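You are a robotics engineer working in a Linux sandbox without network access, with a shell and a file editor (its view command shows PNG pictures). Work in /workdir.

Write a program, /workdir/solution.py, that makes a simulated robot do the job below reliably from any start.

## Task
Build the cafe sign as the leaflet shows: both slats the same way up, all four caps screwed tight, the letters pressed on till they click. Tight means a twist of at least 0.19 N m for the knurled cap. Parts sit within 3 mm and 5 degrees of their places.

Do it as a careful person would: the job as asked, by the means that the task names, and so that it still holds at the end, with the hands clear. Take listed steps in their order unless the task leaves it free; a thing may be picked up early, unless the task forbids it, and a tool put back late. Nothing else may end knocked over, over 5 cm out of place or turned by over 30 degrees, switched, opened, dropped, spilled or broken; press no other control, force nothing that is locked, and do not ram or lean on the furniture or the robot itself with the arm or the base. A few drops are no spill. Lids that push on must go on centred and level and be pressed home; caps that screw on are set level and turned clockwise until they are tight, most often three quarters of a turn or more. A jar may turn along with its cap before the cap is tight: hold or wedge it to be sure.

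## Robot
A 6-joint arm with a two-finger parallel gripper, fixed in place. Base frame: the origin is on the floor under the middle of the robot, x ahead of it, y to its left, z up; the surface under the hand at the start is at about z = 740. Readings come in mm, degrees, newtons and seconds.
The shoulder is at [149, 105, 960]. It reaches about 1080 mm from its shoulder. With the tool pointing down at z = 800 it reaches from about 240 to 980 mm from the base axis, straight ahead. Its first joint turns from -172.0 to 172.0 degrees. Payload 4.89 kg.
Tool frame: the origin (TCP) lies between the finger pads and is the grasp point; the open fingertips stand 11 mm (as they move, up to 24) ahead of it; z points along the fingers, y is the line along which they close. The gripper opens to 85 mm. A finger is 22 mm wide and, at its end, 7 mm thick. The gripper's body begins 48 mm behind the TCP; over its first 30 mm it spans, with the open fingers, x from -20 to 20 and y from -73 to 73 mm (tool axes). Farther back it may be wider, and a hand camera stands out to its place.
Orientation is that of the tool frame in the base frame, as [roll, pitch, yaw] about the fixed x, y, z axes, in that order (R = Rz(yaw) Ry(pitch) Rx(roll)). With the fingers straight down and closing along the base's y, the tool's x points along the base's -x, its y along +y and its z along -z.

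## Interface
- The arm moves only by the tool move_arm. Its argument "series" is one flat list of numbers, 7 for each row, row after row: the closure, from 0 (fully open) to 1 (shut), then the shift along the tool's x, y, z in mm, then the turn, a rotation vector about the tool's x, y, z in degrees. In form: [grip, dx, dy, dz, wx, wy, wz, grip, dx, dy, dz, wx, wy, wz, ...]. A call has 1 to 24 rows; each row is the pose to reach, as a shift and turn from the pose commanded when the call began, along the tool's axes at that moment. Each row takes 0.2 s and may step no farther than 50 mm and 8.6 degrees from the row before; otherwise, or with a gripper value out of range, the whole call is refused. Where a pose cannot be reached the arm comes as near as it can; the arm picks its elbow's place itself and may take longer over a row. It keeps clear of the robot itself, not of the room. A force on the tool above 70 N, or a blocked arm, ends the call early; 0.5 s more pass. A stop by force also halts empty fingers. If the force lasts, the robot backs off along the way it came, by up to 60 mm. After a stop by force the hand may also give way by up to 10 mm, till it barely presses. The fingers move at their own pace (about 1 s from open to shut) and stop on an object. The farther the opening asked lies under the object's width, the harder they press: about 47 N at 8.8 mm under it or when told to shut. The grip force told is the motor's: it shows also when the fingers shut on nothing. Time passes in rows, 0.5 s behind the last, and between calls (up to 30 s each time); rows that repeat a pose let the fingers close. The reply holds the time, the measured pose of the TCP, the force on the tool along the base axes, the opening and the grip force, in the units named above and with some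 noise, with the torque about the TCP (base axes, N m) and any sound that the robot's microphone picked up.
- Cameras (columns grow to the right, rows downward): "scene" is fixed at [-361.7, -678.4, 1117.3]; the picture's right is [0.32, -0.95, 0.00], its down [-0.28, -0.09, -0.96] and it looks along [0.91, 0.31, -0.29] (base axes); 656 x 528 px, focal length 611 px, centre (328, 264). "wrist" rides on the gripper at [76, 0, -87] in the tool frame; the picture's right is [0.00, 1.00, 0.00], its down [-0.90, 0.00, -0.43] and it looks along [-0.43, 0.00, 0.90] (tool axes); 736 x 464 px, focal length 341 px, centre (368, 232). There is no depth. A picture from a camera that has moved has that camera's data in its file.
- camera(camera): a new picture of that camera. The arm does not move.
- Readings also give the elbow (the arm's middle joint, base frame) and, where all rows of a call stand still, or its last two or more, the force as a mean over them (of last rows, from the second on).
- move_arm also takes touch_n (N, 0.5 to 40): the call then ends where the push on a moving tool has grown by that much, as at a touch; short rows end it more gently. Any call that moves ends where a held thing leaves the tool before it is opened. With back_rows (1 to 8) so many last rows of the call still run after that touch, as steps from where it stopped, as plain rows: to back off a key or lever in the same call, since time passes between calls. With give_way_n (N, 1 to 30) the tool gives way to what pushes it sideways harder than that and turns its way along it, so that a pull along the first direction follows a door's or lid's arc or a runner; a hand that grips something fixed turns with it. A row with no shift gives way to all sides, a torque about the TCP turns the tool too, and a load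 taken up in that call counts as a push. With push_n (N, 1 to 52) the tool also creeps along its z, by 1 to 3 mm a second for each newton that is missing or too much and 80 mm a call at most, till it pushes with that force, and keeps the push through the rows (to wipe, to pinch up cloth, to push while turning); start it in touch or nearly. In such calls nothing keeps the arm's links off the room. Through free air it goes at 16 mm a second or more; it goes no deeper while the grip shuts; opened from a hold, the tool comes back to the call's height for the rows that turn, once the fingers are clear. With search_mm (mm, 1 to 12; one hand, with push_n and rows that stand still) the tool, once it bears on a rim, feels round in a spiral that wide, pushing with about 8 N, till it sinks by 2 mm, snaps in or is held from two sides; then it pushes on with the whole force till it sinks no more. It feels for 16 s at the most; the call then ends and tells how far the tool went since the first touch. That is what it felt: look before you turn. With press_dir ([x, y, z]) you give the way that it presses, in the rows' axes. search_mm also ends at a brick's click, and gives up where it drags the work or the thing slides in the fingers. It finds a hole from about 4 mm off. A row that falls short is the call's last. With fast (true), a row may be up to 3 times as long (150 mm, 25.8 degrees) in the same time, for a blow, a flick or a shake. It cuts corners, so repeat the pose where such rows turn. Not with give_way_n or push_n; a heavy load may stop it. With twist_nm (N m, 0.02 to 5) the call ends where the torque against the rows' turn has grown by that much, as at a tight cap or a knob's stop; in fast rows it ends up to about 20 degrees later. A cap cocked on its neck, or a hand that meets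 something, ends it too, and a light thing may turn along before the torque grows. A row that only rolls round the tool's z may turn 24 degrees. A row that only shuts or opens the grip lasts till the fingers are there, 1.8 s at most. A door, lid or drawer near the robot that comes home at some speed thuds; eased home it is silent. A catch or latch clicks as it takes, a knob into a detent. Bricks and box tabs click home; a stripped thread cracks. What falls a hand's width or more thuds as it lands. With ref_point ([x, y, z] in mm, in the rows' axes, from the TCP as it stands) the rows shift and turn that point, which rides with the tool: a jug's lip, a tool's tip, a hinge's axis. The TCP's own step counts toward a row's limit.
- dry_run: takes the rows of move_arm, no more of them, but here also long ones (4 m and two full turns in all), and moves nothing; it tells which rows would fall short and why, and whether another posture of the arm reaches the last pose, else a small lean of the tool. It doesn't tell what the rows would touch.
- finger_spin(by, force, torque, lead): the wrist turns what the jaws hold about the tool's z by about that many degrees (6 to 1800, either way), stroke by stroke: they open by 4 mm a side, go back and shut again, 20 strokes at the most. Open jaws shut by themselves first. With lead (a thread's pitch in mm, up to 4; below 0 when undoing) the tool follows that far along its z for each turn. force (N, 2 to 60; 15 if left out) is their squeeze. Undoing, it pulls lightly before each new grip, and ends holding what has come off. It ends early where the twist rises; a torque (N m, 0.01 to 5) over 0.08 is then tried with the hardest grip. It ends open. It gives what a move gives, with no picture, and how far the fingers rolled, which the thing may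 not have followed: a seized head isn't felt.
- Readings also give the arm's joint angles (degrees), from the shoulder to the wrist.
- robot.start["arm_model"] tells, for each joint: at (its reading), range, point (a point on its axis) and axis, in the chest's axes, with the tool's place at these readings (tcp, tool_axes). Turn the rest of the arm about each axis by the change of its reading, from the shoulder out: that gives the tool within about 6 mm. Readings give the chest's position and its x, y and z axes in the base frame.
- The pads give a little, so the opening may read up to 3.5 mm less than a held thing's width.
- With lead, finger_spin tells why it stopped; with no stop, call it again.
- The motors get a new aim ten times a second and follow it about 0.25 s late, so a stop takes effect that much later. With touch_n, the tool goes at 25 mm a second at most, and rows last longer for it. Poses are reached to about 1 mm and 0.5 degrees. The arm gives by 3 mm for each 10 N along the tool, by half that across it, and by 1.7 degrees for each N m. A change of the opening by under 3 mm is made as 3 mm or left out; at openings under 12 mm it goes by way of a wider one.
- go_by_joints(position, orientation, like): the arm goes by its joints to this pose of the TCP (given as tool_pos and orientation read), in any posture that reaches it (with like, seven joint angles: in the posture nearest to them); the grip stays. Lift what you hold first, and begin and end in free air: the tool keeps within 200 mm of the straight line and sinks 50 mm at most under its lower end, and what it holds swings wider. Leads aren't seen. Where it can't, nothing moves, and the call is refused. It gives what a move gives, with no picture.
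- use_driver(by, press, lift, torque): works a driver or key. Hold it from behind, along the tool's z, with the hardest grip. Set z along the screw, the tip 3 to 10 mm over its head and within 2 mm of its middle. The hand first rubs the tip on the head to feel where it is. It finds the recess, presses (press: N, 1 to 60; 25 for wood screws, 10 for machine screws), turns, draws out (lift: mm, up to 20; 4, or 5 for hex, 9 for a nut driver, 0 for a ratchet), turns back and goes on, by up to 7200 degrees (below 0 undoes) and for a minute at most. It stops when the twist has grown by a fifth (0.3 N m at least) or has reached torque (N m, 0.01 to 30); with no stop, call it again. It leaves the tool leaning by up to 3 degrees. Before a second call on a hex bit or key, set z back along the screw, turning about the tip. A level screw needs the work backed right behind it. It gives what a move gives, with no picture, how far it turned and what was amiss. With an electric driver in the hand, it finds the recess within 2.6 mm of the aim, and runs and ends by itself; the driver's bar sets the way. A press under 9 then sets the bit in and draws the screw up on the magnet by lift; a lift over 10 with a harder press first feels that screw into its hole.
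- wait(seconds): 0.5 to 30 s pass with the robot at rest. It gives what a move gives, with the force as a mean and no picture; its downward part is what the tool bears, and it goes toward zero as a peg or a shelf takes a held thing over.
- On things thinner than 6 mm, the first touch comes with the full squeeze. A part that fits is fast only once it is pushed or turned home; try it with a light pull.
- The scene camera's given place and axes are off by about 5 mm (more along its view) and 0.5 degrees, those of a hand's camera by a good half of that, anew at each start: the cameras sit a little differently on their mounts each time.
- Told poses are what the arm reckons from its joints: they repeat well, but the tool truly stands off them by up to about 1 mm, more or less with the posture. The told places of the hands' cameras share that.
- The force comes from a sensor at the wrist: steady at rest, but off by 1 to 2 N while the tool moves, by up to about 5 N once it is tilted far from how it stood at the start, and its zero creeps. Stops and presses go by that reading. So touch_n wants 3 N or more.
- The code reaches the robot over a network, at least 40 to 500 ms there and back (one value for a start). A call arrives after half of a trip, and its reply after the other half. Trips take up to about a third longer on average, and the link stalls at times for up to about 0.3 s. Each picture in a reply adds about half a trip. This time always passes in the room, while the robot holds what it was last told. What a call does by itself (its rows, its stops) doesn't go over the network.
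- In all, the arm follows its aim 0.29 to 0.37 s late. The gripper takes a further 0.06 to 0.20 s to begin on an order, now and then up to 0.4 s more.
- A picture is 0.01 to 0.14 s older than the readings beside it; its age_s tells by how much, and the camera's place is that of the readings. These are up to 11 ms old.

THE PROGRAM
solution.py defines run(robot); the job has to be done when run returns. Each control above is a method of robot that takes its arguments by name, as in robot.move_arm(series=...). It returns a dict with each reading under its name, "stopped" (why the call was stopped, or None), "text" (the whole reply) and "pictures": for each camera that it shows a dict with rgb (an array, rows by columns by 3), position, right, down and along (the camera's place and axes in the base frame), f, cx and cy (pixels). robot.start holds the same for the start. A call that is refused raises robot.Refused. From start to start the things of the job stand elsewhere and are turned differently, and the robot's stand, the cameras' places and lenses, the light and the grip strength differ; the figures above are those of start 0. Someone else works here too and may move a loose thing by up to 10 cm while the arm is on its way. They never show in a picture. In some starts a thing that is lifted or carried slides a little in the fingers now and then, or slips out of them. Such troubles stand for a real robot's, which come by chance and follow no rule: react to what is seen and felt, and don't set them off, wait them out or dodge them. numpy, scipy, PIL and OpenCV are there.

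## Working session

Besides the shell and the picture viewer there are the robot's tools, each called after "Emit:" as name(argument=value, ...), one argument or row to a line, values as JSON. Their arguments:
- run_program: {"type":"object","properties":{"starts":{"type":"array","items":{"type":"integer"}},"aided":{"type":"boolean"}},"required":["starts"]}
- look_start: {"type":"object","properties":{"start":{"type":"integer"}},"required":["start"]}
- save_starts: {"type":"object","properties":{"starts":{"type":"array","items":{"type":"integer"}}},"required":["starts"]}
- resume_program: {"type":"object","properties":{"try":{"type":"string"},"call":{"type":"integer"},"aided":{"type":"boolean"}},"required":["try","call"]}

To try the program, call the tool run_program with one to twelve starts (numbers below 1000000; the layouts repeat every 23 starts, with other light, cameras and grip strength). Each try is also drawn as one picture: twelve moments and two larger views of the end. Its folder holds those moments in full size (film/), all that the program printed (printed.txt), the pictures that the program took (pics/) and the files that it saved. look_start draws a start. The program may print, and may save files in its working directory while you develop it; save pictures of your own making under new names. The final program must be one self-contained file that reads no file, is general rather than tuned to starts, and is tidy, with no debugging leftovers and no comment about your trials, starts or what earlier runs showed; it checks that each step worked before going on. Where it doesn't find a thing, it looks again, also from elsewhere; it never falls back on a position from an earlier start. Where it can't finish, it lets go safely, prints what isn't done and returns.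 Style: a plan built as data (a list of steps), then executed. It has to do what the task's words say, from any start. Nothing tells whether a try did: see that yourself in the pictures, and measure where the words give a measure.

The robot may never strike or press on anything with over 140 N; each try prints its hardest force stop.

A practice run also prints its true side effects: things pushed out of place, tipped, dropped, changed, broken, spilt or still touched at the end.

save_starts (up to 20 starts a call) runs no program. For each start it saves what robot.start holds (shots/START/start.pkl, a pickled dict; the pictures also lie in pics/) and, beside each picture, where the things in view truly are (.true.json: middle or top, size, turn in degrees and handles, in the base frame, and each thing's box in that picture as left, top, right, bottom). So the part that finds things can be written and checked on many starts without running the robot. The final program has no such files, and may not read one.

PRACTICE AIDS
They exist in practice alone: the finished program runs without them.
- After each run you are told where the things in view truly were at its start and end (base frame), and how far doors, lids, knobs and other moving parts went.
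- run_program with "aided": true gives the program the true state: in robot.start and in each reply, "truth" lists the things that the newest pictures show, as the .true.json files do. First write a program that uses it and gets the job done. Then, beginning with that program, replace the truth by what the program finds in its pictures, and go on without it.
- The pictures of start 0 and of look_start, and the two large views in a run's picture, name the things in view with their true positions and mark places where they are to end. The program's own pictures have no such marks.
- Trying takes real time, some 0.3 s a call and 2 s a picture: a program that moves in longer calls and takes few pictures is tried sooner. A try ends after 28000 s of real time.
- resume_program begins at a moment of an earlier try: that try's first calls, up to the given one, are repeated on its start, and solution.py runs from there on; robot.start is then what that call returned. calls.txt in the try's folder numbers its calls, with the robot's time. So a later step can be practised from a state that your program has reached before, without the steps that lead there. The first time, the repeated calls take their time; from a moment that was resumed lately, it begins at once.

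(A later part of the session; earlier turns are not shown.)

Emit:
run_program(
  starts=[368,369,370,371,372,373,374,375,376,377,378,379],
)

```text
start 368: the program ran to its end; ended at 1112 s after 624 calls; force stops 0; side effects: none; picture: runs/055_start368/film.png
truly, at the start (base frame, mm): sign backboard middle [591.0, -164.0, 766.0], turned 141.0 degrees; sign spacer middle [321.0, -617.0, 750.0], turned 9.0 degrees; sign spacer middle [472.0, -696.0, 750.0], turned -65.0 degrees; sign spacer middle [672.0, -602.0, 750.0], turned -158.0 degrees; sign spacer middle [414.0, -613.0, 750.0], turned 94.0 degrees; teal arrow slat middle [973.0, -119.0, 758.0], turned -42.0 degrees; white letter slat middle [868.0, -153.0, 761.0], turned -47.0 degrees; knurled cap middle [222.0, -598.0, 748.0], turned -147.0 degrees; knurled cap middle [388.0, -521.0, 748.0], turned -158.0 degrees; knurled cap middle [525.0, -740.0, 748.0], turned -148.0 degrees; knurled cap middle [439.0, -564.0, 748.0], turned -50.0 degrees; raised f letter middle [280.0, -715.0, 747.0], turned 169.0 degrees; raised e letter middle [547.0, -339.0, 747.0], turned 43.0 degrees; raised c letter middle [814.0, -331.0, 747.0], turned 170.0 degrees; raised a letter middle [497.0, -425.0, 747.0], turned -21.0 degrees
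truly, at the end (base frame, mm): sign backboard middle [588.0, -162.0, 766.0], turned 140.0 degrees; sign spacer middle [458.0, -107.0, 768.0], turned 50.0 degrees; sign spacer middle [509.0, -45.0, 768.0], turned -34.0 degrees; sign spacer middle [666.0, -279.0, 768.0], turned -103.0 degrees; sign spacer middle [718.0, -218.0, 768.0], turned 78.0 degrees; teal arrow slat middle [562.0, -193.0, 780.0], turned -39.0 degrees; white letter slat middle [614.0, -131.0, 783.0], turned -40.0 degrees; knurled cap middle [458.0, -107.0, 791.0], turned -98.0 degrees; knurled cap middle [509.0, -46.0, 791.0], turned -134.0 degrees; knurled cap middle [667.0, -279.0, 791.0], turned -78.0 degrees; knurled cap middle [718.0, -218.0, 791.0], turned -70.0 degrees; raised f letter middle [633.0, -147.0, 791.0], turned -40.0 degrees; raised e letter middle [671.0, -178.0, 791.0], turned -40.0 degrees; raised c letter middle [556.0, -83.0, 791.0], turned -40.0 degrees; raised a letter middle [594.0, -115.0, 791.0], turned -39.0 degrees
The sign is built.

start 369: the program ran to its end; ended at 1310 s after 655 calls; force stops 0; side effects: none; picture: runs/055_start369/film.png
truly, at the start (base frame, mm): sign backboard middle [309.0, 597.0, 766.0], turned -128.0 degrees; sign spacer middle [791.0, 340.0, 750.0], turned 160.0 degrees; sign spacer middle [553.0, 343.0, 750.0], turned 95.0 degrees; sign spacer middle [697.0, 267.0, 750.0], turned -15.0 degrees; sign spacer middle [611.0, 549.0, 750.0], turned -72.0 degrees; teal arrow slat middle [158.0, 870.0, 758.0], turned 43.0 degrees; white letter slat middle [237.0, 814.0, 761.0], turned 42.0 degrees; knurled cap middle [464.0, 434.0, 748.0], turned 79.0 degrees; knurled cap middle [409.0, 304.0, 748.0],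 turned 129.0 degrees; knurled cap middle [455.0, 373.0, 748.0], turned -28.0 degrees; knurled cap middle [551.0, 414.0, 748.0], turned -49.0 degrees; raised f letter middle [771.0, 579.0, 747.0], turned -120.0 degrees; raised e letter middle [732.0, 385.0, 747.0], turned -58.0 degrees; raised c letter middle [794.0, 410.0, 747.0], turned -45.0 degrees; raised a letter middle [639.0, 463.0, 747.0], turned 147.0 degrees
truly, at the end (base frame, mm): sign backboard middle [311.0, 595.0, 766.0], turned -129.0 degrees; sign spacer middle [427.0, 675.0, 768.0], turned -124.0 degrees; sign spacer middle [363.0, 725.0, 768.0], turned 80.0 degrees; sign spacer middle [195.0, 514.0, 768.0], turned 28.0 degrees; sign spacer middle [258.0, 464.0, 768.0], turned -52.0 degrees; teal arrow slat middle [342.0, 570.0, 780.0], turned 51.0 degrees; white letter slat middle [281.0, 620.0, 783.0], turned 51.0 degrees; knurled cap middle [258.0, 464.0, 791.0], turned 87.0 degrees; knurled cap middle [426.0, 675.0, 791.0], turned -156.0 degrees; knurled cap middle [364.0, 725.0, 791.0], turned -56.0 degrees; knurled cap middle [195.0, 514.0, 791.0], turned -41.0 degrees; raised f letter middle [296.0, 639.0, 791.0], turned 51.0 degrees; raised e letter middle [328.0, 679.0, 791.0], turned 51.0 degrees; raised c letter middle [234.0, 561.0, 791.0], turned 51.0 degrees; raised a letter middle [265.0, 600.0, 791.0], turned 51.0 degrees
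Setback: stopped in row 10: the held thing left the tool; the commanded pose is now the measured one
The sign is built.

start 370: the program ran to its end; ended at 1267 s after 701 calls; force stops 0; side effects: none; picture: runs/055_start370/film.png
truly, at the start (base frame, mm): sign backboard middle [587.0, 700.0, 766.0], turned 125.0 degrees; sign spacer middle [674.0, 482.0, 750.0], turned -150.0 degrees; sign spacer middle [806.0, 554.0, 750.0], turned 126.0 degrees; sign spacer middle [908.0, 351.0, 750.0], turned -173.0 degrees; sign spacer middle [643.0, 245.0, 750.0], turned -22.0 degrees; teal arrow slat middle [293.0, 866.0, 758.0], turned 44.0 degrees; white letter slat middle [351.0, 807.0, 761.0], turned 48.0 degrees; knurled cap middle [915.0, 250.0, 748.0], turned -55.0 degrees; knurled cap middle [795.0, 495.0, 748.0], turned -37.0 degrees; knurled cap middle [797.0, 288.0, 748.0], turned 15.0 degrees; knurled cap middle [802.0, 435.0, 748.0], turned 118.0 degrees; raised f letter middle [915.0, 537.0, 747.0], turned 66.0 degrees; raised e letter middle [470.0, 484.0, 747.0], turned 100.0 degrees; raised c letter middle [608.0, 412.0, 747.0], turned -161.0 degrees; raised a letter middle [817.0, 357.0, 747.0], turned -42.0 degrees
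truly, at the end (base frame, mm): sign backboard middle [558.0, 663.0, 766.0], turned 136.0 degrees; sign spacer middle [683.0, 598.0, 768.0], turned -49.0 degrees; sign spacer middle [627.0, 541.0, 768.0], turned -139.0 degrees; teal arrow slat middle [530.0, 635.0, 780.0], turned -44.0 degrees; white letter slat middle [586.0, 692.0, 783.0], turned -44.0 degrees; knurled cap middle [683.0, 598.0, 791.0], turned 27.0 degrees; knurled cap middle [433.0, 728.0, 791.0], turned -47.0 degrees; knurled cap middle [627.0, 541.0, 791.0], turned 46.0 degrees; knurled cap middle [489.0, 786.0, 791.0], turned 92.0 degrees; raised f letter middle [604.0, 675.0, 791.0], turned -44.0 degrees; raised e letter middle [640.0, 640.0, 791.0], turned -44.0 degrees; raised c letter middle [532.0, 744.0, 791.0], turned -44.0 degrees; raised a letter middle [568.0, 709.0, 791.0], turned -44.0 degrees
Setback: the fingers did not get the spacer
The sign is built.

start 371: the program ran to its end; ended at 1491 s after 708 calls; force stops 0; side effects: none; picture: runs/055_start371/film.png
truly, at the start (base frame, mm): sign backboard middle [639.0, 97.0, 766.0], turned -95.0 degrees; sign spacer middle [812.0, -53.0, 750.0], turned -131.0 degrees; sign spacer middle [498.0, -82.0, 750.0], turned -5.0 degrees; sign spacer middle [543.0, -260.0, 750.0], turned 168.0 degrees; sign spacer middle [713.0, -209.0, 750.0], turned -73.0 degrees; teal arrow slat middle [700.0, 444.0, 758.0], turned 2.0 degrees; white letter slat middle [707.0, 361.0, 761.0], turned 4.0 degrees; knurled cap middle [518.0, -392.0, 748.0], turned 133.0 degrees; knurled cap middle [428.0, -125.0, 748.0], turned -53.0 degrees; knurled cap middle [936.0, -135.0, 748.0], turned 90.0 degrees; knurled cap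 middle [568.0, -319.0, 748.0], turned -130.0 degrees; raised f letter middle [627.0, -397.0, 747.0], turned -176.0 degrees; raised e letter middle [780.0, 78.0, 747.0], turned 54.0 degrees; raised c letter middle [855.0, 42.0, 747.0], turned -153.0 degrees; raised a letter middle [819.0, -249.0, 747.0], turned 93.0 degrees
truly, at the end (base frame, mm): sign backboard middle [619.0, 107.0, 766.0], turned -100.0 degrees; sign spacer middle [616.0, -26.0, 767.0], turned 78.0 degrees; sign spacer middle [641.0, -153.0, 750.0], turned -7.0 degrees; sign spacer middle [543.0, -260.0, 750.0], turned 168.0 degrees; sign spacer middle [682.0, 233.0, 768.0], turned -97.0 degrees; teal arrow slat middle [700.0, 444.0, 758.0], turned 2.0 degrees; white letter slat middle [707.0, 361.0, 761.0], turned 4.0 degrees; knurled cap middle [518.0, -392.0, 748.0], turned 133.0 degrees; knurled cap middle [428.0, -125.0, 748.0], turned -53.0 degrees; knurled cap middle [936.0, -135.0, 748.0], turned 90.0 degrees; knurled cap middle [568.0, -319.0, 748.0], turned -130.0 degrees; raised f letter middle [627.0, -397.0, 747.0], turned -176.0 degrees; raised e letter middle [780.0, 78.0, 747.0], turned 54.0 degrees; raised c letter middle [855.0, 42.0, 747.0], turned -153.0 degrees; raised a letter middle [819.0, -249.0, 747.0], turned 93.0 degrees
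Setback: the fingers did not get the spacer
Setback: stopped in row 12: the held thing left the tool; the commanded pose is now the measured one
Setback: the spacer does not go down on to its seat
Setback: the spacer does not go down on to its seat
Setback: the spacer does not go down on to its seat
Setback: the spacer does not go down on to its seat
Setback: the spacer does not go down on to its seat
Setback: stopped in row 4: the held thing left the tool; the commanded pose is now the measured one
Not done: put a spacer on the upper right stud; put a spacer on the lower left stud; put a spacer on the lower right stud; lay the white slat on the upper studs; lay the teal slat on the lower studs; set a cap on the upper left stud; screw the upper left cap tight; set a cap on the upper right stud; screw the upper right cap tight; set a cap on the lower left stud; screw the lower left cap tight; set a cap on the lower right stud; screw the lower right cap tight; set the letter C on its pins; press the letter C till it clicks; set the letter A on its pins; press the letter A till it clicks; set the letter F on its pins; press the letter F till it clicks; set the letter E on its pins; press the letter E till it clicks; check the finished sign

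start 372: the program ran to its end; ended at 1402 s after 737 calls; force stops 0; side effects: none; picture: runs/055_start372/film.png
truly, at the start (base frame, mm): sign backboard middle [517.0, 677.0, 766.0], turned -55.0 degrees; sign spacer middle [451.0, 411.0, 750.0], turned -156.0 degrees; sign spacer middle [824.0, 301.0, 750.0], turned -95.0 degrees; sign spacer middle [856.0, 337.0, 750.0], turned -138.0 degrees; sign spacer middle [356.0, 557.0, 750.0], turned 141.0 degrees; teal arrow slat middle [245.0, 891.0, 758.0], turned 46.0 degrees; white letter slat middle [325.0, 845.0, 761.0], turned 41.0 degrees; knurled cap middle [656.0, 427.0, 748.0], turned -68.0 degrees; knurled cap middle [715.0, 267.0, 748.0], turned 99.0 degrees; knurled cap middle [732.0, 348.0, 748.0], turned 123.0 degrees; knurled cap middle [882.0, 505.0, 748.0], turned 177.0 degrees; raised f letter middle [471.0, 255.0, 747.0], turned 126.0 degrees; raised e letter middle [375.0, 381.0, 747.0], turned -21.0 degrees; raised c letter middle [804.0, 389.0, 747.0], turned -121.0 degrees; raised a letter middle [742.0, 477.0, 747.0], turned -128.0 degrees
truly, at the end (base frame, mm): sign backboard middle [514.0, 664.0, 766.0], turned -56.0 degrees; sign spacer middle [623.0, 574.0, 768.0], turned -173.0 degrees; sign spacer middle [556.0, 529.0, 768.0], turned -115.0 degrees; teal arrow slat middle [481.0, 641.0, 780.0], turned -56.0 degrees; white letter slat middle [548.0, 686.0, 783.0], turned -56.0 degrees; knurled cap middle [406.0, 754.0, 791.0], turned -57.0 degrees; knurled cap middle [472.0, 798.0, 791.0], turned 67.0 degrees; knurled cap middle [623.0, 574.0, 791.0], turned 171.0 degrees; knurled cap middle [557.0, 530.0, 791.0], turned 158.0 degrees; raised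 f letter middle [562.0, 665.0, 791.0], turned -56.0 degrees; raised e letter middle [590.0, 624.0, 791.0], turned -55.0 degrees; raised c letter middle [505.0, 748.0, 791.0], turned -56.0 degrees; raised a letter middle [533.0, 707.0, 791.0], turned -56.0 degrees
Setback: stopped in row 10: the held thing left the tool; the commanded pose is now the measured one
The sign is built.

start 373: the program ran to its end; ended at 1143 s after 610 calls; force stops 0; side effects: none; picture: runs/055_start373/film.png
truly, at the start (base frame, mm): sign backboard middle [599.0, 202.0, 766.0], turned -9.0 degrees; sign spacer middle [555.0, -285.0, 750.0], turned 44.0 degrees; sign spacer middle [868.0, 88.0, 750.0], turned -124.0 degrees; sign spacer middle [923.0, 9.0, 750.0], turned -170.0 degrees; sign spacer middle [608.0, 33.0, 750.0], turned 62.0 degrees; teal arrow slat middle [701.0, 546.0, 758.0], turned -3.0 degrees; white letter slat middle [725.0, 460.0, 761.0], turned -2.0 degrees; knurled cap middle [690.0, -143.0, 748.0], turned -9.0 degrees; knurled cap middle [516.0, 2.0, 748.0], turned 114.0 degrees; knurled cap middle [640.0, -54.0, 748.0], turned 4.0 degrees; knurled cap middle [953.0, -39.0, 748.0], turned -21.0 degrees; raised f letter middle [670.0, 47.0, 747.0], turned 87.0 degrees; raised e letter middle [744.0, -66.0, 747.0], turned 153.0 degrees; raised c letter middle [800.0, 49.0, 747.0], turned -138.0 degrees; raised a letter middle [522.0, -185.0, 747.0], turned 95.0 degrees
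truly, at the end (base frame, mm): sign backboard middle [600.0, 199.0, 766.0], turned -9.0 degrees; sign spacer middle [740.0, 217.0, 768.0], turned 29.0 degrees; sign spacer middle [460.0, 181.0, 768.0], turned -120.0 degrees; sign spacer middle [726.0, 138.0, 768.0], turned 104.0 degrees; teal arrow slat middle [594.0, 160.0, 780.0], turned -9.0 degrees; white letter slat middle [607.0, 238.0, 783.0], turned -9.0 degrees; knurled cap middle [739.0, 217.0, 791.0], turned -71.0 degrees; knurled cap middle [473.0, 260.0, 791.0], turned 114.0 degrees; knurled cap middle [727.0, 138.0, 791.0], turned 50.0 degrees; knurled cap middle [460.0, 181.0, 791.0], turned 11.0 degrees; raised f letter middle [631.0, 234.0, 791.0], turned -9.0 degrees; raised e letter middle [681.0, 226.0, 791.0], turned -9.0 degrees; raised c letter middle [533.0, 250.0, 791.0], turned -9.0 degrees; raised a letter middle [582.0, 242.0, 791.0], turned -9.0 degrees
The sign is built.

start 374: the program ran to its end; ended at 1214 s after 646 calls; force stops 0; side effects: none; picture: runs/055_start374/film.png
truly, at the start (base frame, mm): sign backboard middle [638.0, 330.0, 766.0], turned -171.0 degrees; sign spacer middle [538.0, -261.0, 750.0], turned 80.0 degrees; sign spacer middle [460.0, -210.0, 750.0], turned 126.0 degrees; sign spacer middle [866.0, -14.0, 750.0], turned 152.0 degrees; sign spacer middle [421.0, 158.0, 750.0], turned 175.0 degrees; teal arrow slat middle [645.0, 607.0, 758.0], turned -3.0 degrees; white letter slat middle [653.0, 512.0, 761.0], turned 5.0 degrees; knurled cap middle [634.0, 104.0, 748.0], turned 103.0 degrees; knurled cap middle [652.0, -121.0, 748.0], turned -2.0 degrees; knurled cap middle [577.0, 148.0, 748.0], turned -171.0 degrees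; knurled cap middle [718.0, 90.0, 748.0], turned -92.0 degrees; raised f letter middle [780.0, 76.0, 747.0], turned -146.0 degrees; raised e letter middle [636.0, -69.0, 747.0], turned 69.0 degrees; raised c letter middle [446.0, -138.0, 747.0], turned -44.0 degrees; raised a letter middle [507.0, 79.0, 747.0], turned -1.0 degrees
truly, at the end (base frame, mm): sign backboard middle [631.0, 330.0, 766.0], turned -171.0 degrees; sign spacer middle [758.0, 391.0, 768.0], turned 84.0 degrees; sign spacer middle [772.0, 313.0, 768.0], turned -130.0 degrees; sign spacer middle [492.0, 348.0, 768.0], turned 179.0 degrees; sign spacer middle [505.0, 269.0, 768.0], turned -176.0 degrees; teal arrow slat middle [638.0, 290.0, 780.0], turned 9.0 degrees; white letter slat middle [624.0, 370.0, 783.0], turned 9.0 degrees; knurled cap middle [758.0, 391.0, 791.0], turned 60.0 degrees; knurled cap middle [771.0, 312.0, 791.0], turned 86.0 degrees; knurled cap middle [491.0, 347.0, 791.0], turned -171.0 degrees; knurled cap middle [504.0, 269.0, 791.0], turned -89.0 degrees; raised f letter middle [649.0, 374.0, 791.0], turned 9.0 degrees; raised e letter middle [698.0, 382.0, 791.0], turned 9.0 degrees; raised c letter middle [550.0, 358.0, 791.0], turned 9.0 degrees; raised a letter middle [599.0, 366.0, 791.0], turned 9.0 degrees
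The sign is built.

start 375: the program ran to its end; ended at 3128 s after 2694 calls; force stops 0; side effects: none; picture: runs/055_start375/film.png
truly, at the start (base frame, mm): sign backboard middle [417.0, 565.0, 766.0], turned 6.0 degrees; sign spacer middle [756.0, 322.0, 750.0], turned -166.0 degrees; sign spacer middle [944.0, 592.0, 750.0], turned -49.0 degrees; sign spacer middle [499.0, 296.0, 750.0], turned 172.0 degrees; sign spacer middle [524.0, 347.0, 750.0], turned 148.0 degrees; teal arrow slat middle [274.0, 920.0, 758.0], turned 44.0 degrees; white letter slat middle [332.0, 833.0, 761.0], turned 42.0 degrees; knurled cap middle [608.0, 377.0, 748.0], turned 156.0 degrees; knurled cap middle [704.0, 449.0, 748.0], turned -6.0 degrees; knurled cap middle [699.0, 534.0, 748.0], turned 155.0 degrees; knurled cap middle [833.0, 600.0, 748.0], turned -171.0 degrees; raised f letter middle [650.0, 298.0, 747.0], turned 58.0 degrees; raised e letter middle [800.0, 477.0, 747.0], turned 124.0 degrees; raised c letter middle [626.0, 701.0, 747.0], turned 161.0 degrees; raised a letter middle [760.0, 423.0, 747.0], turned -120.0 degrees
truly, at the end (base frame, mm): sign backboard middle [417.0, 565.0, 766.0], turned 6.0 degrees; sign spacer middle [286.0, 513.0, 768.0], turned -125.0 degrees; sign spacer middle [910.0, 679.0, 750.0], turned -52.0 degrees; sign spacer middle [279.0, 592.0, 768.0], turned -156.0 degrees; sign spacer middle [548.0, 618.0, 768.0], turned 72.0 degrees; teal arrow slat middle [274.0, 920.0, 758.0], turned 44.0 degrees; white letter slat middle [332.0, 833.0, 761.0], turned 42.0 degrees; knurled cap middle [608.0, 377.0, 748.0], turned 156.0 degrees; knurled cap middle [704.0, 449.0, 748.0], turned -6.0 degrees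; knurled cap middle [699.0, 534.0, 748.0], turned 155.0 degrees; knurled cap middle [833.0, 600.0, 748.0], turned -171.0 degrees; raised f letter middle [650.0, 298.0, 747.0], turned 58.0 degrees; raised e letter middle [800.0, 477.0, 747.0], turned 124.0 degrees; raised c letter middle [626.0, 701.0, 747.0], turned 161.0 degrees; raised a letter middle [760.0, 423.0, 747.0], turned -120.0 degrees
Setback: the fingers did not get the spacer
Setback: no spacer was found where the hand can take it
Setback: no spacer was found where the hand can take it
Setback: no spacer was found where the hand can take it
Setback: no spacer was found where the hand can take it
Setback: no spacer was found where the hand can take it
Setback: no spacer was found where the hand can take it
Setback: no spacer was found where the hand can take it
Not done: put a spacer on the lower right stud; lay the white slat on the upper studs; lay the teal slat on the lower studs; set a cap on the upper left stud; screw the upper left cap tight; set a cap on the upper right stud; screw the upper right cap tight; set a cap on the lower left stud; screw the lower left cap tight; set a cap on the lower right stud; screw the lower right cap tight; set the letter C on its pins; press the letter C till it clicks; set the letter A on its pins; press the letter A till it clicks; set the letter F on its pins; press the letter F till it clicks; set the letter E on its pins; press the letter E till it clicks; check the finished sign

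start 376: the program ran to its end; ended at 1496 s after 756 calls; force stops 0; side effects: none; picture: runs/055_start376/film.png
truly, at the start (base frame, mm): sign backboard middle [549.0, 552.0, 766.0], turned -46.0 degrees; sign spacer middle [890.0, 407.0, 750.0], turned -101.0 degrees; sign spacer middle [736.0, 232.0, 750.0], turned -76.0 degrees; sign spacer middle [937.0, 253.0, 750.0], turned -167.0 degrees; sign spacer middle [524.0, 306.0, 750.0], turned 42.0 degrees; teal arrow slat middle [318.0, 813.0, 758.0], turned 45.0 degrees; white letter slat middle [390.0, 780.0, 761.0], turned 48.0 degrees; knurled cap middle [763.0, 427.0, 748.0], turned 137.0 degrees; knurled cap middle [666.0, 231.0, 748.0], turned -112.0 degrees; knurled cap middle [822.0, 274.0, 748.0], turned 21.0 degrees; knurled cap middle [758.0, 192.0, 748.0], turned 122.0 degrees; raised f letter middle [811.0, 387.0, 747.0], turned -170.0 degrees; raised e letter middle [475.0, 405.0, 747.0], turned -122.0 degrees; raised c letter middle [654.0, 625.0, 747.0], turned 134.0 degrees; raised a letter middle [474.0, 276.0, 747.0], turned -18.0 degrees
truly, at the end (base frame, mm): sign backboard middle [548.0, 547.0, 766.0], turned -47.0 degrees; sign spacer middle [428.0, 618.0, 768.0], turned -76.0 degrees; sign spacer middle [670.0, 475.0, 768.0], turned 12.0 degrees; sign spacer middle [611.0, 421.0, 768.0], turned -133.0 degrees; sign spacer middle [486.0, 672.0, 768.0], turned 20.0 degrees; teal arrow slat middle [519.0, 519.0, 780.0], turned -47.0 degrees; white letter slat middle [577.0, 574.0, 783.0], turned -47.0 degrees; knurled cap middle [612.0, 421.0, 791.0], turned 151.0 degrees; knurled cap middle [485.0, 672.0, 791.0], turned -136.0 degrees; knurled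 cap middle [670.0, 475.0, 791.0], turned 92.0 degrees; knurled cap middle [427.0, 618.0, 791.0], turned 164.0 degrees; raised f letter middle [594.0, 555.0, 791.0], turned -46.0 degrees; raised e letter middle [628.0, 519.0, 791.0], turned -46.0 degrees; raised c letter middle [526.0, 628.0, 791.0], turned -47.0 degrees; raised a letter middle [560.0, 592.0, 791.0], turned -47.0 degrees
Setback: stopped in row 5: the held thing left the tool; the commanded pose is now the measured one
The sign is built.

start 377: the program ran to its end; ended at 1209 s after 640 calls; force stops 0; side effects: none; picture: runs/055_start377/film.png
truly, at the start (base frame, mm): sign backboard middle [403.0, 627.0, 766.0], turned -136.0 degrees; sign spacer middle [694.0, 272.0, 750.0], turned 155.0 degrees; sign spacer middle [627.0, 705.0, 750.0], turned 20.0 degrees; sign spacer middle [564.0, 513.0, 750.0], turned 114.0 degrees; sign spacer middle [590.0, 449.0, 750.0], turned 139.0 degrees; teal arrow slat middle [320.0, 946.0, 758.0], turned 42.0 degrees; white letter slat middle [365.0, 878.0, 761.0], turned 44.0 degrees; knurled cap middle [408.0, 468.0, 748.0], turned -138.0 degrees; knurled cap middle [816.0, 273.0, 748.0], turned -114.0 degrees; knurled cap middle [855.0, 329.0, 748.0], turned -7.0 degrees; knurled cap middle [472.0, 447.0, 748.0], turned -109.0 degrees; raised f letter middle [845.0, 605.0, 747.0], turned -140.0 degrees; raised e letter middle [803.0, 521.0, 747.0], turned -8.0 degrees; raised c letter middle [733.0, 376.0, 747.0], turned 132.0 degrees; raised a letter middle [650.0, 359.0, 747.0], turned 123.0 degrees
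truly, at the end (base frame, mm): sign backboard middle [404.0, 626.0, 766.0], turned -136.0 degrees; sign spacer middle [279.0, 561.0, 768.0], turned -171.0 degrees; sign spacer middle [529.0, 692.0, 768.0], turned 68.0 degrees; sign spacer middle [473.0, 750.0, 768.0], turned 83.0 degrees; sign spacer middle [335.0, 503.0, 768.0], turned 156.0 degrees; teal arrow slat middle [432.0, 597.0, 780.0], turned 44.0 degrees; white letter slat middle [377.0, 655.0, 783.0], turned 44.0 degrees; knurled cap middle [529.0, 692.0, 791.0], turned -30.0 degrees; knurled cap middle [473.0, 749.0, 791.0], turned 151.0 degrees; knurled cap middle [280.0, 561.0, 791.0], turned 23.0 degrees; knurled cap middle [335.0, 503.0, 791.0], turned -100.0 degrees; raised f letter middle [395.0, 672.0, 790.0], turned 44.0 degrees; raised e letter middle [431.0, 707.0, 790.0], turned 44.0 degrees; raised c letter middle [323.0, 603.0, 791.0], turned 44.0 degrees; raised a letter middle [359.0, 638.0, 791.0], turned 44.0 degrees
The sign is built.

start 378: the program ran to its end; ended at 1182 s after 645 calls; force stops 0; side effects: none; picture: runs/055_start378/film.png
truly, at the start (base frame, mm): sign backboard middle [360.0, 486.0, 766.0], turned -152.0 degrees; sign spacer middle [571.0, 623.0, 750.0], turned -14.0 degrees; sign spacer middle [621.0, 345.0, 750.0], turned -77.0 degrees; sign spacer middle [489.0, 319.0, 750.0], turned 78.0 degrees; sign spacer middle [561.0, 319.0, 750.0], turned 87.0 degrees; teal arrow slat middle [224.0, 830.0, 758.0], turned 42.0 degrees; white letter slat middle [267.0, 762.0, 761.0], turned 44.0 degrees; knurled cap middle [473.0, 241.0, 748.0], turned 156.0 degrees; knurled cap middle [676.0, 158.0, 748.0], turned -123.0 degrees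; knurled cap middle [702.0, 269.0, 748.0], turned -177.0 degrees; knurled cap middle [509.0, 399.0, 748.0], turned -109.0 degrees; raised f letter middle [417.0, 193.0, 747.0], turned -35.0 degrees; raised e letter middle [616.0, 276.0, 747.0], turned -32.0 degrees; raised c letter middle [632.0, 553.0, 747.0], turned 65.0 degrees; raised a letter middle [731.0, 562.0, 747.0], turned -162.0 degrees
truly, at the end (base frame, mm): sign backboard middle [361.0, 486.0, 766.0], turned -152.0 degrees; sign spacer middle [461.0, 585.0, 768.0], turned -71.0 degrees; sign spacer middle [223.0, 457.0, 768.0], turned -69.0 degrees; sign spacer middle [499.0, 514.0, 768.0], turned 132.0 degrees; sign spacer middle [261.0, 386.0, 768.0], turned 140.0 degrees; teal arrow slat middle [380.0, 451.0, 780.0], turned 29.0 degrees; white letter slat middle [342.0, 521.0, 783.0], turned 28.0 degrees; knurled cap middle [223.0, 457.0, 791.0], turned 162.0 degrees; knurled cap middle [498.0, 514.0, 791.0], turned -61.0 degrees; knurled cap middle [261.0, 387.0, 791.0], turned -115.0 degrees; knurled cap middle [460.0, 585.0, 791.0], turned -163.0 degrees; raised f letter middle [364.0, 533.0, 791.0], turned 28.0 degrees; raised e letter middle [408.0, 557.0, 791.0], turned 28.0 degrees; raised c letter middle [276.0, 486.0, 791.0], turned 28.0 degrees; raised a letter middle [320.0, 510.0, 791.0], turned 28.0 degrees
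Setback: the fingers did not get the letter E
The sign is built.

start 379: the program ran to its end; ended at 1451 s after 815 calls; force stops 0; side effects: none; picture: runs/055_start379/film.png
truly, at the start (base frame, mm): sign backboard middle [672.0, 671.0, 766.0], turned -37.0 degrees; sign spacer middle [952.0, 300.0, 750.0], turned -48.0 degrees; sign spacer middle [815.0, 274.0, 750.0], turned 0.0 degrees; sign spacer middle [474.0, 528.0, 750.0], turned 25.0 degrees; sign spacer middle [691.0, 327.0, 750.0], turned -137.0 degrees; teal arrow slat middle [380.0, 884.0, 758.0], turned 45.0 degrees; white letter slat middle [419.0, 812.0, 761.0], turned 47.0 degrees; knurled cap middle [521.0, 614.0, 748.0], turned -114.0 degrees; knurled cap middle [763.0, 379.0, 748.0], turned -1.0 degrees; knurled cap middle [874.0, 397.0, 748.0], turned -123.0 degrees; knurled cap middle [853.0, 503.0, 748.0], turned 105.0 degrees; raised f letter middle [679.0, 257.0, 747.0], turned -27.0 degrees; raised e letter middle [763.0, 212.0, 747.0], turned -122.0 degrees; raised c letter middle [618.0, 411.0, 747.0], turned -99.0 degrees; raised a letter middle [897.0, 169.0, 747.0], turned 71.0 degrees
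truly, at the end (base frame, mm): sign backboard middle [629.0, 625.0, 766.0], turned -43.0 degrees; sign spacer middle [700.0, 503.0, 768.0], turned -13.0 degrees; sign spacer middle [754.0, 561.0, 768.0], turned -67.0 degrees; teal arrow slat middle [601.0, 596.0, 780.0], turned -43.0 degrees; white letter slat middle [656.0, 655.0, 783.0], turned -43.0 degrees; knurled cap middle [700.0, 503.0, 791.0], turned -133.0 degrees; knurled cap middle [558.0, 746.0, 791.0], turned -16.0 degrees; knurled cap middle [755.0, 562.0, 791.0], turned -58.0 degrees; knurled cap middle [503.0, 688.0, 791.0], turned 125.0 degrees; raised f letter middle [674.0, 638.0, 791.0], turned -43.0 degrees; raised e letter middle [711.0, 603.0, 791.0], turned -43.0 degrees; raised c letter middle [601.0, 706.0, 791.0], turned -43.0 degrees; raised a letter middle [638.0, 672.0, 791.0], turned -43.0 degrees
Setback: the fingers did not get the spacer
The sign is built.
```

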